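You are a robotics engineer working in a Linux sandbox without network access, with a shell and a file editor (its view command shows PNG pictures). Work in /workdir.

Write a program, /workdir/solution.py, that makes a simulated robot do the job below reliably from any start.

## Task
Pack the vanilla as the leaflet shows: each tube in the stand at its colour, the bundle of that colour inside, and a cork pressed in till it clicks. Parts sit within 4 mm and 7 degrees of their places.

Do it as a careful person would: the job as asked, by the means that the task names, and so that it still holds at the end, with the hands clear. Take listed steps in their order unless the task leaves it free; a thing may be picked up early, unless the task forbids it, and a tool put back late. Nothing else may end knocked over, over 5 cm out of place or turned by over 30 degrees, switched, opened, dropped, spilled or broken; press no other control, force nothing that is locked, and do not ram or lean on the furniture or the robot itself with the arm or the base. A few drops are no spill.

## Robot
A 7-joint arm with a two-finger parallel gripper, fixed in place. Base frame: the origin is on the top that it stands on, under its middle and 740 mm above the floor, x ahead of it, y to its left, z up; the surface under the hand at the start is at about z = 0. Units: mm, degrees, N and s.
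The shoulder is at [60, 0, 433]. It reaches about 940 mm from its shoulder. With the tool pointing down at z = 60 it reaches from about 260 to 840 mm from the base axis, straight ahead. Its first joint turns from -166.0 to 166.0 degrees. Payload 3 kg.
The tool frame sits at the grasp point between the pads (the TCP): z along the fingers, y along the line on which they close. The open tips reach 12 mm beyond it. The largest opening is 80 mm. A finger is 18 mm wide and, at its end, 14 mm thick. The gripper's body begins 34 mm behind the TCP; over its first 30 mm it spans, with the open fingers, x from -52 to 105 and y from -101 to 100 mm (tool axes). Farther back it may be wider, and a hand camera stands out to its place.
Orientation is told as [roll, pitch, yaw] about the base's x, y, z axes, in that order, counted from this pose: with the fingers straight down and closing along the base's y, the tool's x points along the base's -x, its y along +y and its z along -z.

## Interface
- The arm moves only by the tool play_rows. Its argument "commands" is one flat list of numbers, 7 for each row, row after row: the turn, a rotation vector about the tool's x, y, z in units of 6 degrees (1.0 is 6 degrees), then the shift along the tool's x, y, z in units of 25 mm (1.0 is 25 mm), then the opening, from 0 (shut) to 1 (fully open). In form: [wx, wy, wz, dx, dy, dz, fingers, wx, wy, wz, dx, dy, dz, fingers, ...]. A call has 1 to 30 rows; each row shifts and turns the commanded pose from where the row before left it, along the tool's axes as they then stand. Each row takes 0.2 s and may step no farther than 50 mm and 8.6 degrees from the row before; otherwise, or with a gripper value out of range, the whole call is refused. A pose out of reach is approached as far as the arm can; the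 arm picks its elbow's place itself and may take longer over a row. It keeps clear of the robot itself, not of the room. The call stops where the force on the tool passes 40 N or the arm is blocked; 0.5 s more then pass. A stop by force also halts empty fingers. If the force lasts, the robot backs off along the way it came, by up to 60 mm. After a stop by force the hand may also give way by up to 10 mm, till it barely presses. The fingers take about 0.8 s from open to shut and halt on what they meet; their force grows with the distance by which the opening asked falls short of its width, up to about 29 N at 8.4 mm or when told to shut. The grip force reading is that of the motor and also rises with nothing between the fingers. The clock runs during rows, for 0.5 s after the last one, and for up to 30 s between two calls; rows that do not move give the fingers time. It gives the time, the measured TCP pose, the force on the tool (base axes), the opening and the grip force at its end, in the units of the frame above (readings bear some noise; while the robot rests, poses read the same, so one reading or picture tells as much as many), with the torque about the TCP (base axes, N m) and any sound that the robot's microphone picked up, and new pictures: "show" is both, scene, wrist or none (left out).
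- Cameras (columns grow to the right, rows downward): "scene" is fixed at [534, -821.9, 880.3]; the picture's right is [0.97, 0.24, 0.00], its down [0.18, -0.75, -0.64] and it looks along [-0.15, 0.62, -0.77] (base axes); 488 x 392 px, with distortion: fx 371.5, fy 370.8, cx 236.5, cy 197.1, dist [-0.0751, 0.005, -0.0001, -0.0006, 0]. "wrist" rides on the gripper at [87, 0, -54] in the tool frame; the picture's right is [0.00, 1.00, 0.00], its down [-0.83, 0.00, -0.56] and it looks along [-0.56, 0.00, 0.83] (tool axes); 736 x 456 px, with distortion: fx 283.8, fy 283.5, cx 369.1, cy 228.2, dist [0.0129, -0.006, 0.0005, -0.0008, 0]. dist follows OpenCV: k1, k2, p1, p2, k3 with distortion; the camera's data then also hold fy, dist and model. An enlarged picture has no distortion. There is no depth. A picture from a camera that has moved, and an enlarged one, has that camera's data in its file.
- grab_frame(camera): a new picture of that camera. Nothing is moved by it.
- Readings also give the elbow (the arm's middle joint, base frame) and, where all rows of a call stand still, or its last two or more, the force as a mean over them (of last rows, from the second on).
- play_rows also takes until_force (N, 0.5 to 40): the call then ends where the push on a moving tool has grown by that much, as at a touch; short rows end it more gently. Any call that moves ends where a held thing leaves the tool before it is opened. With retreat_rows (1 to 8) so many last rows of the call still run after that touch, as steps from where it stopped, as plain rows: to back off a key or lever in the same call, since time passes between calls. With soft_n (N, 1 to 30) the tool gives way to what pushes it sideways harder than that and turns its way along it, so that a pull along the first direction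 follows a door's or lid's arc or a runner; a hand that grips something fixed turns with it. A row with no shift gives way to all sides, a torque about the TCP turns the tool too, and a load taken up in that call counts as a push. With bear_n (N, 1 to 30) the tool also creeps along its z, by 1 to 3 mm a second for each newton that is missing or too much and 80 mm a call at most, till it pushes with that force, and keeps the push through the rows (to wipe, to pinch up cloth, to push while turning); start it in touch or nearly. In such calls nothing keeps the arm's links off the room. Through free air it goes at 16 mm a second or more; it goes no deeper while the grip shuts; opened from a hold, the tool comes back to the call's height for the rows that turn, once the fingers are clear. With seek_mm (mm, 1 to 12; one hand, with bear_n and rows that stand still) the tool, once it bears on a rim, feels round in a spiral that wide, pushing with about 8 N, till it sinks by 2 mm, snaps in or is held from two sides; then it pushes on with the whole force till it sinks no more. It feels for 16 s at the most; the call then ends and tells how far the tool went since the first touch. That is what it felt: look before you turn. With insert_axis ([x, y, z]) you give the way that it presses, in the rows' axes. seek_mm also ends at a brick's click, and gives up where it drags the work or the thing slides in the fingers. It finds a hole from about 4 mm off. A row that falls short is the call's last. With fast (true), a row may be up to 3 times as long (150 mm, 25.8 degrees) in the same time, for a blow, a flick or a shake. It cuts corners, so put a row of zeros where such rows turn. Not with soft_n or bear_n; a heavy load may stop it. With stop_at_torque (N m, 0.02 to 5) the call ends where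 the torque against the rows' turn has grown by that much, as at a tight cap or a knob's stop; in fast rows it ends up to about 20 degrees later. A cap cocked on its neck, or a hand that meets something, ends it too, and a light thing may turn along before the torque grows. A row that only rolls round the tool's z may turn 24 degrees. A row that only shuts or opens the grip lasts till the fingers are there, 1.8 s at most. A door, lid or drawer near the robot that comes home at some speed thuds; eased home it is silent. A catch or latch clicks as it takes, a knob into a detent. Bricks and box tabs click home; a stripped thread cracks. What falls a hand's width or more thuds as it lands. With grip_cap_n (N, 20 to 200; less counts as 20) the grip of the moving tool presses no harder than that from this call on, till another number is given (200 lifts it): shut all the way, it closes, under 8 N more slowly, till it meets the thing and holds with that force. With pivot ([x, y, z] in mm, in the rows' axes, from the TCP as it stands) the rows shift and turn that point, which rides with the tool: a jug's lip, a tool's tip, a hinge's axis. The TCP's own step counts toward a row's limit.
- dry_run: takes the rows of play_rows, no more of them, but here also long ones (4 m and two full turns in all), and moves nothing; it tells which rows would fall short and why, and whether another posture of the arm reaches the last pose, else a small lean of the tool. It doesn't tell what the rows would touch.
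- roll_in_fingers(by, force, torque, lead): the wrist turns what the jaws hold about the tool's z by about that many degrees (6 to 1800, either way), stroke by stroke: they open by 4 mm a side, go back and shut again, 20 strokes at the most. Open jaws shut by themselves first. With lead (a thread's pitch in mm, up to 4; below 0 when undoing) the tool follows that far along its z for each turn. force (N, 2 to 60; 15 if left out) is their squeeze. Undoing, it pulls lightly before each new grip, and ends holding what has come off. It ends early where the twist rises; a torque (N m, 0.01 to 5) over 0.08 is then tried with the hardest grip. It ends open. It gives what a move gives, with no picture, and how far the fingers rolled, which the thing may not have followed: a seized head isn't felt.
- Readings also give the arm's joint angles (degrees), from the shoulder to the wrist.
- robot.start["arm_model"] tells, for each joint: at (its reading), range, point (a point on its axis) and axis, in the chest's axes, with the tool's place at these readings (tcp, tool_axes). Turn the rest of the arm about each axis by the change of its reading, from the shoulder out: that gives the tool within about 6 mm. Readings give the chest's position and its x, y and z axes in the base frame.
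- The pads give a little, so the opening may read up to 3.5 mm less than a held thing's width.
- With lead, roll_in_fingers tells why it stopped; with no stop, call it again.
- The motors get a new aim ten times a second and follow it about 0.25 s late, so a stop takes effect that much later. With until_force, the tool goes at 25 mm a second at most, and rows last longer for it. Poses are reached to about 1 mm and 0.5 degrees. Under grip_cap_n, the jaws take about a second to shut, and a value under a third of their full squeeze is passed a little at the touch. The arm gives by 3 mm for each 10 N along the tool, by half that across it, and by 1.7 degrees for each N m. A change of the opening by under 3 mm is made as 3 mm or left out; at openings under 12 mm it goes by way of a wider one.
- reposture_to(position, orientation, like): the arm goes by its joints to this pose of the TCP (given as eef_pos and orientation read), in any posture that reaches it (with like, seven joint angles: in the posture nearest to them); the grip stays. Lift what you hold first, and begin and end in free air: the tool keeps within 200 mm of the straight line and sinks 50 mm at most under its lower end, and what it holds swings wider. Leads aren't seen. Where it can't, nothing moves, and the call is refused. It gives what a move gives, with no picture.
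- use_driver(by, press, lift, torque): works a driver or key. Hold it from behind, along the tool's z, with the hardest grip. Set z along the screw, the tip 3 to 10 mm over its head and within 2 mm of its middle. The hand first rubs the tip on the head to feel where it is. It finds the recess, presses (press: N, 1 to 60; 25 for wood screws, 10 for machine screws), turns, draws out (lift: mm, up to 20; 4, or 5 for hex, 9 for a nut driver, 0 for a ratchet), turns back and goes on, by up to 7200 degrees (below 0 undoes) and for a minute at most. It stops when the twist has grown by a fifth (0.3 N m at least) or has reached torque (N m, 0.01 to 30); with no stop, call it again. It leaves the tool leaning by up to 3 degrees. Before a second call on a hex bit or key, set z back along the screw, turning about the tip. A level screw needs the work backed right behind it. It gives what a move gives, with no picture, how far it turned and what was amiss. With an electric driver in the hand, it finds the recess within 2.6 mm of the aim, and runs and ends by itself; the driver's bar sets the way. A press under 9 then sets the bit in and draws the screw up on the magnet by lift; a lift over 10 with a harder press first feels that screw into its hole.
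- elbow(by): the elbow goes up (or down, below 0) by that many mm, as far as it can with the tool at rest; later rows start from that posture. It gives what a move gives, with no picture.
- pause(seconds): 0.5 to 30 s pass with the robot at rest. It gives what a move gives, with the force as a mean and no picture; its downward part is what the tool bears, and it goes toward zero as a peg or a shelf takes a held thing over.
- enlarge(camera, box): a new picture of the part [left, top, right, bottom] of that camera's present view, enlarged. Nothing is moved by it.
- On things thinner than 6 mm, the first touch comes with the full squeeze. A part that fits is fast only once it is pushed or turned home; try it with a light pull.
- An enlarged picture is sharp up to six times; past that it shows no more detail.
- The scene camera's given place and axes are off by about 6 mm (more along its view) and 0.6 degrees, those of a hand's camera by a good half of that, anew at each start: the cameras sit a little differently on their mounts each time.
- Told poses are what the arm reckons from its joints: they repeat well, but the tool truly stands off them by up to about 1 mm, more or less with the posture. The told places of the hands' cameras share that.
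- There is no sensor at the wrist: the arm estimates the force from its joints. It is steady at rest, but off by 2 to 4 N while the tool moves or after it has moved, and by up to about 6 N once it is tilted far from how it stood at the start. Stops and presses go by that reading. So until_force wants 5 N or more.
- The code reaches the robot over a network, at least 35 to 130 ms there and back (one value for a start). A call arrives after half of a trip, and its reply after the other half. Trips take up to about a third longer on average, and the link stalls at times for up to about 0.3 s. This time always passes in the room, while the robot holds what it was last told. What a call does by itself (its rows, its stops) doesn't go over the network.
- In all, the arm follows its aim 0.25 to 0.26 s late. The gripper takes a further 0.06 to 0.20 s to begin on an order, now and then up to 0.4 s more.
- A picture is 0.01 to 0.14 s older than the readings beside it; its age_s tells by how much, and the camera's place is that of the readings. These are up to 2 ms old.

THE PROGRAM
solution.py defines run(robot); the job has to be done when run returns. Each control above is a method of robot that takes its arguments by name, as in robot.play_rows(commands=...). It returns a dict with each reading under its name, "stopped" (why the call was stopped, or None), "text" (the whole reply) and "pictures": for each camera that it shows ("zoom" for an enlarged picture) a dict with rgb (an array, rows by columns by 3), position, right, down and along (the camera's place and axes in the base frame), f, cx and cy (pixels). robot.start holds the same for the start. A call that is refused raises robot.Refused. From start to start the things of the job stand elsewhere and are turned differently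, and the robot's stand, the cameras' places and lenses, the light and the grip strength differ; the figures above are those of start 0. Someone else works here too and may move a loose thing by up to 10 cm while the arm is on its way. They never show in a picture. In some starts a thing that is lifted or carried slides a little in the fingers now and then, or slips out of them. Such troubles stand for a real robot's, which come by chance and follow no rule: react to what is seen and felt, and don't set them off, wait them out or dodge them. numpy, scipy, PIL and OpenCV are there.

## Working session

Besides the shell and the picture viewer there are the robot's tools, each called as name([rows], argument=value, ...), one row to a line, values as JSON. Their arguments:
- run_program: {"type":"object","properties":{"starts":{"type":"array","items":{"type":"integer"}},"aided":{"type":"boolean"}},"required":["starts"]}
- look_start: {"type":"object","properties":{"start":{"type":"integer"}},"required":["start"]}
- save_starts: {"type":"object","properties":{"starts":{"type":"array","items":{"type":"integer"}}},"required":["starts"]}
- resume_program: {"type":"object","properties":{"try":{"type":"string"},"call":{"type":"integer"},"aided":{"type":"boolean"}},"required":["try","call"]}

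Start 0 reads:
clock: 0.0
eef_pos: [532.5, 9.4, 353.1]
orientation: [0.0, 0.0, 0.1]
contact_force: [0.0, 0.0, 0.0]
ft_torque: [0.0, 0.0, 0.0]
gripper_width: 79.9
gripper_force: 0.0
joint angles: [0.7, -6.8, 0.4, 138.9, 0.1, 47.9, 1.1]
elbow: [104.0, 0.8, 757.1]
chest position: [0.1, -0.1, 432.9]
chest axes: [[1.0, 0.0, 0.0], [0.0, 1.0, 0.0], [0.0, 0.0, 1.0]]
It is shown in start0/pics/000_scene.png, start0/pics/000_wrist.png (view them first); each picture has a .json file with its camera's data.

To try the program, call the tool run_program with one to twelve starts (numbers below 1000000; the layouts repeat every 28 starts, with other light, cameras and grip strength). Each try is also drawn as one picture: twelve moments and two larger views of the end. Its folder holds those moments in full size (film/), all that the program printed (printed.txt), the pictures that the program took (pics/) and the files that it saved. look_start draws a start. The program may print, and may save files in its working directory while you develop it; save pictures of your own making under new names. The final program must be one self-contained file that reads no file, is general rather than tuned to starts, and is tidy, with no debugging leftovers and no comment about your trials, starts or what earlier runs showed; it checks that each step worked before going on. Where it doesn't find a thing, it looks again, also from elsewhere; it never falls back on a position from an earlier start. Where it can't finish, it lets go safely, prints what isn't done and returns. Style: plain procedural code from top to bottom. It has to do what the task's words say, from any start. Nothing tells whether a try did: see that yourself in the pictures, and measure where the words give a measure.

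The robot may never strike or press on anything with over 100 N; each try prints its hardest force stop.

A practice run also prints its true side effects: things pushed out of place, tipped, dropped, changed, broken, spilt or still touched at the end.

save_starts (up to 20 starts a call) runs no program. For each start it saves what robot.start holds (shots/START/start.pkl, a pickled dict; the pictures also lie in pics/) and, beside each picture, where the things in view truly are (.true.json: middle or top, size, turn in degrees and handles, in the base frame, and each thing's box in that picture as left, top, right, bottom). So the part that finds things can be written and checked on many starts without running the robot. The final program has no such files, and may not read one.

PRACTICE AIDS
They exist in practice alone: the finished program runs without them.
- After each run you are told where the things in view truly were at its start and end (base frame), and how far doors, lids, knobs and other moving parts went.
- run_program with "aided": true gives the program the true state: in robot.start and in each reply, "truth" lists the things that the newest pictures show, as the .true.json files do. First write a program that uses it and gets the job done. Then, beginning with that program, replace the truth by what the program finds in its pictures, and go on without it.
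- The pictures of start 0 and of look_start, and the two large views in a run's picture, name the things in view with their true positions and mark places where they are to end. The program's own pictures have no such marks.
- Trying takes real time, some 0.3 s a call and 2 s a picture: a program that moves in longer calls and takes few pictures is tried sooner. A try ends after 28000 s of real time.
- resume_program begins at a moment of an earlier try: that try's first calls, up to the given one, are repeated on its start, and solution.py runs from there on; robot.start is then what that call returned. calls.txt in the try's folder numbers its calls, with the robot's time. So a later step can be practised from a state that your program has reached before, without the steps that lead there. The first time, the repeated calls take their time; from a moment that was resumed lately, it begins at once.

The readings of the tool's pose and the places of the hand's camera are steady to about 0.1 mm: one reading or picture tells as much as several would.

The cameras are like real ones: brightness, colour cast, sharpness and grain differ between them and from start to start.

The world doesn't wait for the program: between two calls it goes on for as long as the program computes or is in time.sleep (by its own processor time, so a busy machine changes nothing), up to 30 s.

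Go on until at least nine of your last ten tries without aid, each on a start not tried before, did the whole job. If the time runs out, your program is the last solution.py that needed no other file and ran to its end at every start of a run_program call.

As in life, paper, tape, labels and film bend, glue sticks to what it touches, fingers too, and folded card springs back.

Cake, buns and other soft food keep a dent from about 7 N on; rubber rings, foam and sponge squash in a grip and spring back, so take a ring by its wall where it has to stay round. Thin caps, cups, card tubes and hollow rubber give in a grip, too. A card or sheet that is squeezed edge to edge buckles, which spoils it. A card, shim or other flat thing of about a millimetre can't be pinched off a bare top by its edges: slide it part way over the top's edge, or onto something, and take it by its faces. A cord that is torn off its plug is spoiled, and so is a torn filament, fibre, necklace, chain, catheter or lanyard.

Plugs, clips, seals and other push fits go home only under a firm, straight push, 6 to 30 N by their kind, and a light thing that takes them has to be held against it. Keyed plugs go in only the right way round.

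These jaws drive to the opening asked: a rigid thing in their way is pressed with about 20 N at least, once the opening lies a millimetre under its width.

```bash
cd /workdir; ls -laR . | head -50; cat start0/pics/*.json; nproc; python3 -V; free -g
```

```text
.:
total 16
drwxr-xr-x  4 agent agent 4096 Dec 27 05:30 .
drwxr-xr-x 22 root  root  4096 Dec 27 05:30 ..
drwxr-xr-x  2 agent agent 4096 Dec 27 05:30 pics
drwxr-xr-x  3 agent agent 4096 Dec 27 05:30 start0

./pics:
total 8
drwxr-xr-x 2 agent agent 4096 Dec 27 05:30 .
drwxr-xr-x 4 agent agent 4096 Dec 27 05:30 ..

./start0:
total 12
drwxr-xr-x 3 agent agent 4096 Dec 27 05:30 .
drwxr-xr-x 4 agent agent 4096 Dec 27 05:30 ..
drwxr-xr-x 2 agent agent 4096 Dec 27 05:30 pics

./start0/pics:
total 748
drwxr-xr-x 2 agent agent   4096 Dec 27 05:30 .
drwxr-xr-x 3 agent agent   4096 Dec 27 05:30 ..
-rw-r--r-- 1 agent agent    274 Jan  1  1970 000_scene.json
-rw-r--r-- 1 agent agent 323468 Jan  1  1970 000_scene.png
-rw-r--r-- 1 agent agent    263 Jan  1  1970 000_wrist.json
-rw-r--r-- 1 agent agent 425738 Jan  1  1970 000_wrist.png
{"position": [534.0, -821.9, 880.3], "right": [0.9711, 0.2387, 0.0], "down": [0.1834, -0.7464, -0.6398], "along": [-0.1527, 0.6213, -0.7686], "f": 371.5, "cx": 236.5, "cy": 197.1, "fy": 370.8, "dist": [-0.0751, 0.005, -0.0001, -0.0006, 0], "model": "radial", "age_s": 0.068}{"position": [445.6, 9.3, 406.9], "right": [-0.0001, 1.0, 0.0001], "down": [0.8258, 0.0, 0.564], "along": [0.564, 0.0001, -0.8258], "f": 283.8, "cx": 369.1, "cy": 228.2, "fy": 283.5, "dist": [0.0129, -0.006, 0.0005, -0.0008, 0], "model": "radial", "age_s": 0.036}2
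Python 3.13.15
               total        used        free      shared  buff/cache   available
Mem:               3           0           3           0           0           3
Swap:              0           0           0
```

View /workdir/start0/pics/000_scene.png

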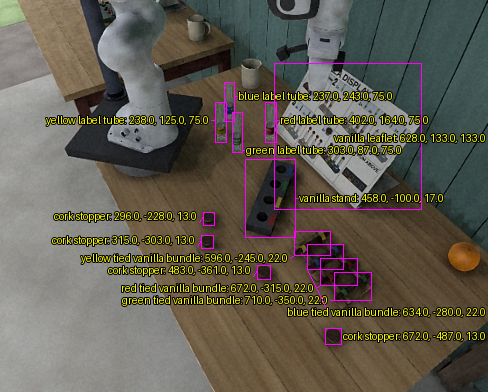

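View /workdir/start0/pics/000_wrist.png

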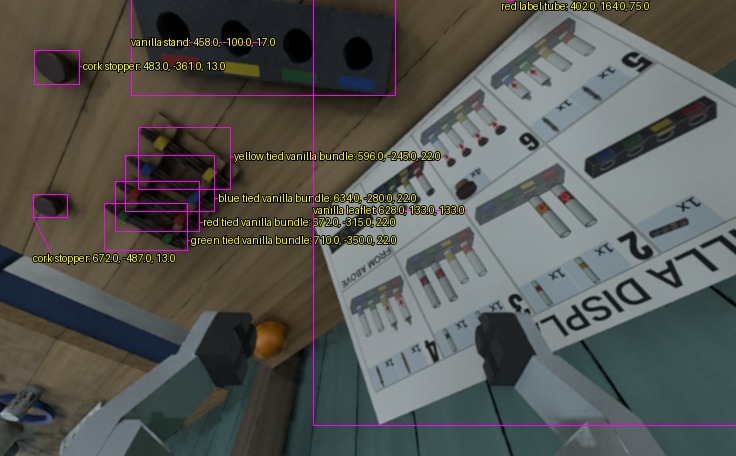

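save_starts(starts=[0,1,2,3,4,5,6,7,8,9,10,11,12,13])

```text
shots/0: start.pkl, pics/000_scene.true.json, pics/000_wrist.true.json
shots/1: start.pkl, pics/000_scene.true.json, pics/000_wrist.true.json
shots/2: start.pkl, pics/000_scene.true.json, pics/000_wrist.true.json
shots/3: start.pkl, pics/000_scene.true.json, pics/000_wrist.true.json
shots/4: start.pkl, pics/000_scene.true.json, pics/000_wrist.true.json
shots/5: start.pkl, pics/000_scene.true.json, pics/000_wrist.true.json
shots/6: start.pkl, pics/000_scene.true.json, pics/000_wrist.true.json
shots/7: start.pkl, pics/000_scene.true.json, pics/000_wrist.true.json
shots/8: start.pkl, pics/000_scene.true.json, pics/000_wrist.true.json
shots/9: start.pkl, pics/000_scene.true.json, pics/000_wrist.true.json
shots/10: start.pkl, pics/000_scene.true.json, pics/000_wrist.true.json
shots/11: start.pkl, pics/000_scene.true.json, pics/000_wrist.true.json
shots/12: start.pkl, pics/000_scene.true.json, pics/000_wrist.true.json
shots/13: start.pkl, pics/000_scene.true.json, pics/000_wrist.true.json
```

```bash
cd /workdir; ls -R shots/0; cat shots/0/pics/000_scene.true.json; echo; cat shots/0/pics/000_wrist.true.json; echo; python3 -c "
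import pickle
d=pickle.load(open('shots/0/start.pkl','rb'))
for k,v in d.items():
    if k=='pictures':
        for c,p in v.items(): print(c,{a:(b.shape if a=='rgb' else b) for a,b in p.items()})
    else: print(k,v)
"; pip list 2>/dev/null
```

```text
shots/0:
pics
start.pkl

shots/0/pics:
000_scene.json
000_scene.png
000_scene.true.json
000_wrist.json
000_wrist.png
000_wrist.true.json
{"time_s": 0.0, "things": [{"name": "vanilla stand", "centre": [458.0, -100.0, 17.0], "size": [270.0, 76.0, 34.0], "yaw": 84.0, "tilt": 0, "foot_top_z": [0.0, 34.0], "box": [245, 159, 295, 237]}, {"name": "red label tube", "centre": [402.0, 164.0, 75.0], "size": [30.0, 29.0, 150.0], "yaw": -48.0, "tilt": 0, "foot_top_z": [0.0, 150.0], "box": [265, 102, 276, 142]}, {"name": "red tied vanilla bundle", "centre": [672.0, -315.0, 22.0], "size": [19.0, 16.0, 126.0], "yaw": -43.0, "tilt": 90, "foot_top_z": [14.0, 30.0], "box": [320, 258, 357, 285]}, {"name": "yellow label tube", "centre": [238.0, 125.0, 75.0], "size": [30.0, 29.0, 150.0], "yaw": 171.0, "tilt": 0, "foot_top_z": [0.0, 150.0], "box": [215, 102, 226, 142]}, {"name": "yellow tied vanilla bundle", "centre": [596.0, -245.0, 22.0], "size": [19.0, 16.0, 126.0], "yaw": -43.0, "tilt": 90, "foot_top_z": [14.0, 30.0], "box": [294, 231, 330, 255]}, {"name": "green label tube", "centre": [303.0, 87.0, 75.0], "size": [30.0, 29.0, 150.0], "yaw": 164.0, "tilt": 0, "foot_top_z": [0.0, 150.0], "box": [232, 112, 242, 152]}, {"name": "green tied vanilla bundle", "centre": [710.0, -350.0, 22.0], "size": [19.0, 16.0, 126.0], "yaw": -43.0, "tilt": 90, "foot_top_z": [14.0, 30.0], "box": [334, 272, 371, 300]}, {"name": "blue label tube", "centre": [237.0, 243.0, 75.0], "size": [30.0, 29.0, 150.0], "yaw": 111.0, "tilt": 0, "foot_top_z": [0.0, 150.0], "box":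 [224, 82, 234, 121]}, {"name": "blue tied vanilla bundle", "centre": [634.0, -280.0, 22.0], "size": [19.0, 16.0, 126.0], "yaw": -43.0, "tilt": 90, "foot_top_z": [14.0, 30.0], "box": [307, 244, 343, 269]}, {"name": "cork stopper", "centre": [315.0, -303.0, 13.0], "size": [34.0, 34.0, 27.0], "yaw": 135.0, "tilt": 0, "foot_top_z": [0.0, 27.0], "box": [201, 235, 213, 248]}, {"name": "cork stopper", "centre": [483.0, -361.0, 13.0], "size": [34.0, 34.0, 27.0], "yaw": 161.0, "tilt": 0, "foot_top_z": [0.0, 27.0], "box": [257, 265, 270, 279]}, {"name": "cork stopper", "centre": [296.0, -228.0, 13.0], "size": [34.0, 34.0, 27.0], "yaw": -22.0, "tilt": 0, "foot_top_z": [0.0, 27.0], "box": [203, 212, 214, 225]}, {"name": "cork stopper", "centre": [672.0, -487.0, 13.0], "size": [34.0, 34.0, 27.0], "yaw": 158.0, "tilt": 0, "foot_top_z": [0.0, 27.0], "box": [325, 328, 341, 344]}, {"name": "vanilla leaflet", "centre": [628.0, 133.0, 133.0], "size": [420.0, 193.0, 265.0], "yaw": -45.0, "tilt": 0, "foot_top_z": [0.0, 265.0], "box": [274, 63, 421, 209]}]}
{"time_s": 0.0, "things": [{"name": "vanilla stand", "centre": [458.0, -100.0, 17.0], "size": [270.0, 76.0, 34.0], "yaw": 84.0, "tilt": 0, "foot_top_z": [0.0, 34.0], "box": [131, -5, 395, 95]}, {"name": "red label tube", "centre": [402.0, 164.0, 75.0], "size": [30.0, 29.0, 150.0], "yaw": -48.0, "tilt": 0, "foot_top_z": [0.0, 150.0], "box": [501, -5, 526, -1]}, {"name": "red tied vanilla bundle", "centre": [672.0, -315.0, 22.0], "size": [19.0, 16.0, 126.0], "yaw": -43.0, "tilt": 90, "foot_top_z": [14.0, 30.0], "box": [115, 181, 199, 231]}, {"name": "yellow label tube", "centre": [238.0, 125.0, 75.0], "size": [30.0, 29.0, 150.0], "yaw": 171.0, "tilt": 0, "foot_top_z": [0.0, 150.0]}, {"name": "yellow tied vanilla bundle", "centre": [596.0, -245.0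, 22.0], "size": [19.0, 16.0, 126.0], "yaw": -43.0, "tilt": 90, "foot_top_z": [14.0, 30.0], "box": [138, 127, 230, 189]}, {"name": "green label tube", "centre": [303.0, 87.0, 75.0], "size": [30.0, 29.0, 150.0], "yaw": 164.0, "tilt": 0, "foot_top_z": [0.0, 150.0]}, {"name": "green tied vanilla bundle", "centre": [710.0, -350.0, 22.0], "size": [19.0, 16.0, 126.0], "yaw": -43.0, "tilt": 90, "foot_top_z": [14.0, 30.0], "box": [104, 203, 187, 250]}, {"name": "blue label tube", "centre": [237.0, 243.0, 75.0], "size": [30.0, 29.0, 150.0], "yaw": 111.0, "tilt": 0, "foot_top_z": [0.0, 150.0]}, {"name": "blue tied vanilla bundle", "centre": [634.0, -280.0, 22.0], "size": [19.0, 16.0, 126.0], "yaw": -43.0, "tilt": 90, "foot_top_z": [14.0, 30.0], "box": [125, 155, 214, 211]}, {"name": "cork stopper", "centre": [315.0, -303.0, 13.0], "size": [34.0, 34.0, 27.0], "yaw": 135.0, "tilt": 0, "foot_top_z": [0.0, 27.0]}, {"name": "cork stopper", "centre": [483.0, -361.0, 13.0], "size": [34.0, 34.0, 27.0], "yaw": 161.0, "tilt": 0, "foot_top_z": [0.0, 27.0], "box": [34, 50, 79, 84]}, {"name": "cork stopper", "centre": [296.0, -228.0, 13.0], "size": [34.0, 34.0, 27.0], "yaw": -22.0, "tilt": 0, "foot_top_z": [0.0, 27.0]}, {"name": "cork stopper", "centre": [672.0, -487.0, 13.0], "size": [34.0, 34.0, 27.0], "yaw": 158.0, "tilt": 0, "foot_top_z": [0.0, 27.0], "box": [33, 194, 67, 217]}, {"name": "vanilla leaflet", "centre": [628.0, 133.0, 133.0], "size": [420.0, 193.0, 265.0], "yaw": -45.0, "tilt": 0, "foot_top_z": [0.0, 265.0], "box": [313, -5, 744, 425]}]}
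stopped None
text clock: 0.0
eef_pos: [532.5, 9.4, 353.1]
orientation: [0.0, 0.0, 0.1]
contact_force: [0.0, 0.0, 0.0]
ft_torque: [0.0, 0.0, 0.0]
gripper_width: 79.9
gripper_force: 0.0
joint angles: [0.7, -6.8, 0.4, 138.9, 0.1, 47.9, 1.1]
elbow: [104.0, 0.8, 757.1]
chest position: [0.1, -0.1, 432.9]
chest axes: [[1.0, 0.0, 0.0], [0.0, 1.0, 0.0], [0.0, 0.0, 1.0]]
clock 0.0
eef_pos [532.5, 9.4, 353.1]
orientation [0.0, 0.0, 0.1]
contact_force [0.0, 0.0, 0.0]
ft_torque [0.0, 0.0, 0.0]
gripper_width 79.9
gripper_force 0.0
joint angles [0.7, -6.8, 0.4, 138.9, 0.1, 47.9, 1.1]
elbow [104.0, 0.8, 757.1]
chest position [0.1, -0.1, 432.9]
chest axes [[1.0, 0.0, 0.0], [0.0, 1.0, 0.0], [0.0, 0.0, 1.0]]
scene {'position': array([ 534. , -821.9,  880.3]), 'right': array([0.9711, 0.2387, 0.    ]), 'down': array([ 0.1834, -0.7464, -0.6398]), 'along': array([-0.1527,  0.6213, -0.7686]), 'f': 371.5, 'cx': 236.5, 'cy': 197.1, 'fy': 370.8, 'dist': array([-0.0751,  0.005 , -0.0001, -0.0006,  0.    ]), 'model': 'radial', 'age_s': 0.068, 'rgb': (392, 488, 3)}
wrist {'position': array([445.6,   9.3, 406.9]), 'right': array([-1.e-04,  1.e+00,  1.e-04]), 'down': array([0.8258, 0.    , 0.564 ]), 'along': array([ 5.640e-01,  1.000e-04, -8.258e-01]), 'f': 283.8, 'cx': 369.1, 'cy': 228.2, 'fy': 283.5, 'dist': array([ 0.0129, -0.006 ,  0.0005, -0.0008,  0.    ]), 'model': 'radial', 'age_s': 0.036, 'rgb': (456, 736, 3)}
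arm_model {'at': [0.7, -6.82, 0.45, 138.93, 0.06, 47.85, 1.06], 'range': [[-164.0, 164.0], [-99.0, 99.0], [-164.0, 164.0], [6.0, 174.0], [-164.0, 164.0], [-33.0, 179.0], [-209.0, 119.0]], 'point': [[60.0, 0.0, 0.0], [60.0, 0.0, 0.0], [22.5, -0.5, 313.8], [104.4, 1.2, 323.6], [444.5, 7.8, 127.3], [444.5, 7.8, 127.3], [532.5, 9.5, 20.3]], 'axis': [[0.0, 0.0, 1.0], [-0.0123, 0.9999, 0.0], [-0.1188, -0.0015, 0.9929], [-0.02, 0.9998, -0.0009], [0.7417, 0.0142, -0.6706], [-0.0193, 0.9998, -0.0001], [0.0006, -0.0001, -1.0]], 'slides': [False, False, False, False, False, False, False], 'tcp': [532.6, 9.5, -79.7], 'tool_axes': [[-1.0, -0.0009, -0.0006], [-0.0009, 1.0, -0.0001], [0.0006, -0.0001, -1.0]]}
```

save_starts(starts=[14,15,16,17,18,19,20,21,22,23,24,25,26,27])

```text
shots/14: start.pkl, pics/000_scene.true.json, pics/000_wrist.true.json
shots/15: start.pkl, pics/000_scene.true.json, pics/000_wrist.true.json
shots/16: start.pkl, pics/000_scene.true.json, pics/000_wrist.true.json
shots/17: start.pkl, pics/000_scene.true.json, pics/000_wrist.true.json
shots/18: start.pkl, pics/000_scene.true.json, pics/000_wrist.true.json
shots/19: start.pkl, pics/000_scene.true.json, pics/000_wrist.true.json
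shots/20: start.pkl, pics/000_scene.true.json, pics/000_wrist.true.json
shots/21: start.pkl, pics/000_scene.true.json, pics/000_wrist.true.json
shots/22: start.pkl, pics/000_scene.true.json, pics/000_wrist.true.json
shots/23: start.pkl, pics/000_scene.true.json, pics/000_wrist.true.json
shots/24: start.pkl, pics/000_scene.true.json, pics/000_wrist.true.json
shots/25: start.pkl, pics/000_scene.true.json, pics/000_wrist.true.json
shots/26: start.pkl, pics/000_scene.true.json, pics/000_wrist.true.json
shots/27: start.pkl, pics/000_scene.true.json, pics/000_wrist.true.json
```

```bash
cd /workdir; mkdir -p v; python3 -c "
from PIL import Image
import numpy as np
for b in range(0,28,6):
    ims=[Image.open(f'shots/{i}/pics/000_scene.png').convert('RGB') for i in range(b,min(b+6,28))]
    W=Image.new('RGB',(3*640,2*520))
    for k,im in enumerate(ims):
        W.paste(im.resize((int(im.width*1.3),int(im.height*1.3)),Image.LANCZOS),((k%3)*640,(k//3)*520))
    W.save(f'v/sc{b}.png')
"
python3 -c "
import json,pickle,numpy as np
for s in range(28):
    d=pickle.load(open(f'shots/{s}/start.pkl','rb'))
    t=json.load(open(f'shots/{s}/pics/000_scene.true.json'))['things']
    sc=d['pictures']['scene'];w=d['pictures']['wrist']
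    print('---',s,d['eef_pos'],d['orientation'],sc['position'],sc['rgb'].shape,sc['f'],w['rgb'].shape,w['f'], np.array(w['position'])-d['eef_pos'],w['along'])
    for x in t: print('   ',x['name'],x['centre'],x['size'],x['yaw'],x['tilt'])
" > v/truth.txt; head -80 v/truth.txt
```

```text
--- 0 [532.5, 9.4, 353.1] [0.0, 0.0, 0.1] [ 534.  -821.9  880.3] (392, 488, 3) 371.5 (456, 736, 3) 283.8 [-86.9  -0.1  53.8] [ 5.640e-01  1.000e-04 -8.258e-01]
    vanilla stand [458.0, -100.0, 17.0] [270.0, 76.0, 34.0] 84.0 0
    red label tube [402.0, 164.0, 75.0] [30.0, 29.0, 150.0] -48.0 0
    red tied vanilla bundle [672.0, -315.0, 22.0] [19.0, 16.0, 126.0] -43.0 90
    yellow label tube [238.0, 125.0, 75.0] [30.0, 29.0, 150.0] 171.0 0
    yellow tied vanilla bundle [596.0, -245.0, 22.0] [19.0, 16.0, 126.0] -43.0 90
    green label tube [303.0, 87.0, 75.0] [30.0, 29.0, 150.0] 164.0 0
    green tied vanilla bundle [710.0, -350.0, 22.0] [19.0, 16.0, 126.0] -43.0 90
    blue label tube [237.0, 243.0, 75.0] [30.0, 29.0, 150.0] 111.0 0
    blue tied vanilla bundle [634.0, -280.0, 22.0] [19.0, 16.0, 126.0] -43.0 90
    cork stopper [315.0, -303.0, 13.0] [34.0, 34.0, 27.0] 135.0 0
    cork stopper [483.0, -361.0, 13.0] [34.0, 34.0, 27.0] 161.0 0
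    cork stopper [296.0, -228.0, 13.0] [34.0, 34.0, 27.0] -22.0 0
    cork stopper [672.0, -487.0, 13.0] [34.0, 34.0, 27.0] 158.0 0
    vanilla leaflet [628.0, 133.0, 133.0] [420.0, 193.0, 265.0] -45.0 0
--- 1 [86.8, -370.9, 321.5] [0.1, -0.1, 0.1] [ -534.3 -1153.4   874.7] (392, 488, 3) 498.1 (456, 736, 3) 283.8 [-86.6   0.5  53.3] [ 0.5613  0.0012 -0.8275]
    vanilla stand [195.0, -235.0, 17.0] [270.0, 76.0, 34.0] -14.0 0
    red label tube [420.0, -88.0, 75.0] [30.0, 29.0, 150.0] -159.0 0
    red tied vanilla bundle [362.0, -583.0, 22.0] [19.0, 16.0, 126.0] -64.0 90
    yellow label tube [234.0, 47.0, 75.0] [30.0, 29.0, 150.0] -62.0 0
    yellow tied vanilla bundle [317.0, -489.0, 22.0] [19.0, 16.0, 126.0] -64.0 90
    green label tube [244.0, -100.0, 75.0] [30.0, 29.0, 150.0] 1.0 0
    green tied vanilla bundle [385.0, -630.0, 22.0] [19.0, 16.0, 126.0] -64.0 90
    blue label tube [476.0, -37.0, 75.0] [30.0, 29.0, 150.0] -140.0 0
    blue tied vanilla bundle [340.0, -536.0, 22.0] [19.0, 16.0, 126.0] -64.0 90
    cork stopper [148.0, -720.0, 13.0] [34.0, 34.0, 27.0] 96.0 0
    cork stopper [128.0, -454.0, 13.0] [34.0, 34.0, 27.0] -90.0 0
    cork stopper [227.0, -389.0, 13.0] [34.0, 34.0, 27.0] -165.0 0
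    cork stopper [322.0, -768.0, 13.0] [34.0, 34.0, 27.0] 157.0 0
--- 2 [13.9, 380.5, 284.4] [0.0, 0.0, 0.1] [-109.4 1089.3  659.8] (392, 488, 3) 498.1 (456, 736, 3) 283.8 [-86.    0.2  53.6] [ 5.640e-01 -7.000e-04 -8.258e-01]
    vanilla stand [276.0, 548.0, 17.0] [270.0, 76.0, 34.0] 65.0 0
    red label tube [429.0, 691.0, 75.0] [30.0, 29.0, 150.0] -104.0 0
    red tied vanilla bundle [287.0, 241.0, 22.0] [19.0, 16.0, 126.0] -95.0 90
    yellow label tube [227.0, 763.0, 75.0] [30.0, 29.0, 150.0] 2.0 0
    yellow tied vanilla bundle [296.0, 345.0, 22.0] [19.0, 16.0, 126.0] -95.0 90
    green label tube [331.0, 763.0, 75.0] [30.0, 29.0, 150.0] -117.0 0
    green tied vanilla bundle [283.0, 190.0, 22.0] [19.0, 16.0, 126.0] -95.0 90
    blue label tube [414.0, 795.0, 75.0] [30.0, 29.0, 150.0] 8.0 0
    blue tied vanilla bundle [292.0, 293.0, 22.0] [19.0, 16.0, 126.0] -95.0 90
    cork stopper [422.0, 557.0, 13.0] [34.0, 34.0, 27.0] -35.0 0
    cork stopper [236.0, 85.0, 13.0] [34.0, 34.0, 27.0] -75.0 0
    cork stopper [154.0, 349.0, 13.0] [34.0, 34.0, 27.0] -26.0 0
    cork stopper [351.0, 97.0, 13.0] [34.0, 34.0, 27.0] -120.0 0
    drying rest [290.0, 267.0, 7.0] [210.0, 120.0, 14.0] -95.0 0
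--- 3 [342.8, 266.6, 288.5] [-0.1, 0.0, 0.0] [1053.5 -195.5  754.7] (392, 488, 3) 384.6 (456, 736, 3) 283.8 [-87.3   0.3  53.3] [ 0.5623 -0.0032 -0.8269]
    vanilla stand [433.0, 249.0, 17.0] [270.0, 76.0, 34.0] 98.0 0
    red label tube [116.0, 347.0, 75.0] [30.0, 29.0, 150.0] -146.0 0
    red tied vanilla bundle [654.0, 306.0, 22.0] [19.0, 16.0, 126.0] -13.0 90
    yellow label tube [75.0, 256.0, 75.0] [30.0, 29.0, 150.0] -117.0 0
    yellow tied vanilla bundle [553.0, 330.0, 22.0] [19.0, 16.0, 126.0] -13.0 90
    green label tube [185.0, 301.0, 75.0] [30.0, 29.0, 150.0] -127.0 0
    green tied vanilla bundle [704.0, 294.0, 22.0] [19.0, 16.0, 126.0] -13.0 90
    blue label tube [32.0, 381.0, 75.0] [30.0, 29.0, 150.0] -19.0 0
    blue tied vanilla bundle [603.0, 318.0, 22.0] [19.0, 16.0, 126.0] -13.0 90
    cork stopper [759.0, 83.0, 13.0] [34.0, 34.0, 27.0] 60.0 0
    cork stopper [183.0, 232.0, 13.0] [34.0, 34.0, 27.0] 26.0 0
    cork stopper [551.0, 71.0, 13.0] [34.0, 34.0, 27.0] -139.0 0
    cork stopper [792.0, 282.0, 13.0] [34.0, 34.0, 27.0] 147.0 0
    vanilla leaflet [308.0, 594.0, 133.0] [420.0, 193.0, 265.0] 0.0 0
    drying rest [628.0, 312.0, 7.0] [210.0, 120.0, 14.0] -13.0 0
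--- 4 [525.2, 95.8, 298.6] [0.0, 0.2, 0.0] [ 538.3   62.  1045.3] (392, 488, 3) 377.5 (456, 736, 3) 283.8 [-87.7  -0.4  53.4] [ 5.597e-01  6.000e-04 -8.287e-01]
    vanilla stand [348.0, 178.0, 17.0] [270.0, 76.0, 34.0] 159.0 0
    red label tube [145.0, 281.0, 75.0] [30.0, 29.0, 150.0] -137.0 0
    red tied vanilla bundle [616.0, 340.0, 22.0] [19.0, 16.0, 126.0] 0.0 90
    yellow label tube [64.0, 448.0, 75.0] [30.0, 29.0, 150.0] 20.0 0
    yellow tied vanilla bundle [512.0, 340.0, 22.0] [19.0, 16.0, 126.0] 0.0 90
    green label tube [241.0, 305.0, 75.0] [30.0, 29.0, 150.0] 106.0 0
    green tied vanilla bundle [668.0, 340.0, 22.0] [19.0, 16.0, 126.0] 0.0 90
    blue label tube [0.0, 439.0, 75.0] [30.0, 29.0, 150.0] -81.0 0
    blue tied vanilla bundle [564.0, 340.0, 22.0] [19.0, 16.0, 126.0] 0.0 90
    cork stopper [415.0, 385.0, 13.0] [34.0, 34.0, 27.0] 148.0 0
    cork stopper [756.0, 262.0, 13.0] [34.0, 34.0, 27.0] -128.0 0
    cork stopper [647.0, 233.0, 13.0] [34.0, 34.0, 27.0] -162.0 0
    cork stopper [577.0, 518.0, 13.0] [34.0, 34.0, 27.0] -114.0 0
    drying rest [590.0, 340.0, 7.0] [210.0, 120.0, 14.0] 0.0 0
--- 5 [484.2, -22.4, 332.0] [0.1, 0.1, -0.1] [ 575.2 -776.6  783.8] (392, 488, 3) 358.3 (456, 736, 3) 283.8 [-86.7   0.6  53.7] [ 5.639e-01 -5.000e-04 -8.259e-01]
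    vanilla stand [393.0, -69.0, 17.0] [270.0, 76.0, 34.0] 127.0 0
    red label tube [343.0, 140.0, 75.0] [30.0, 29.0, 150.0] -164.0 0
    red tied vanilla bundle [616.0, -271.0, 22.0] [19.0, 16.0, 126.0] -36.0 90
    yellow label tube [272.0, 213.0, 75.0] [30.0, 29.0, 150.0] 153.0 0
```

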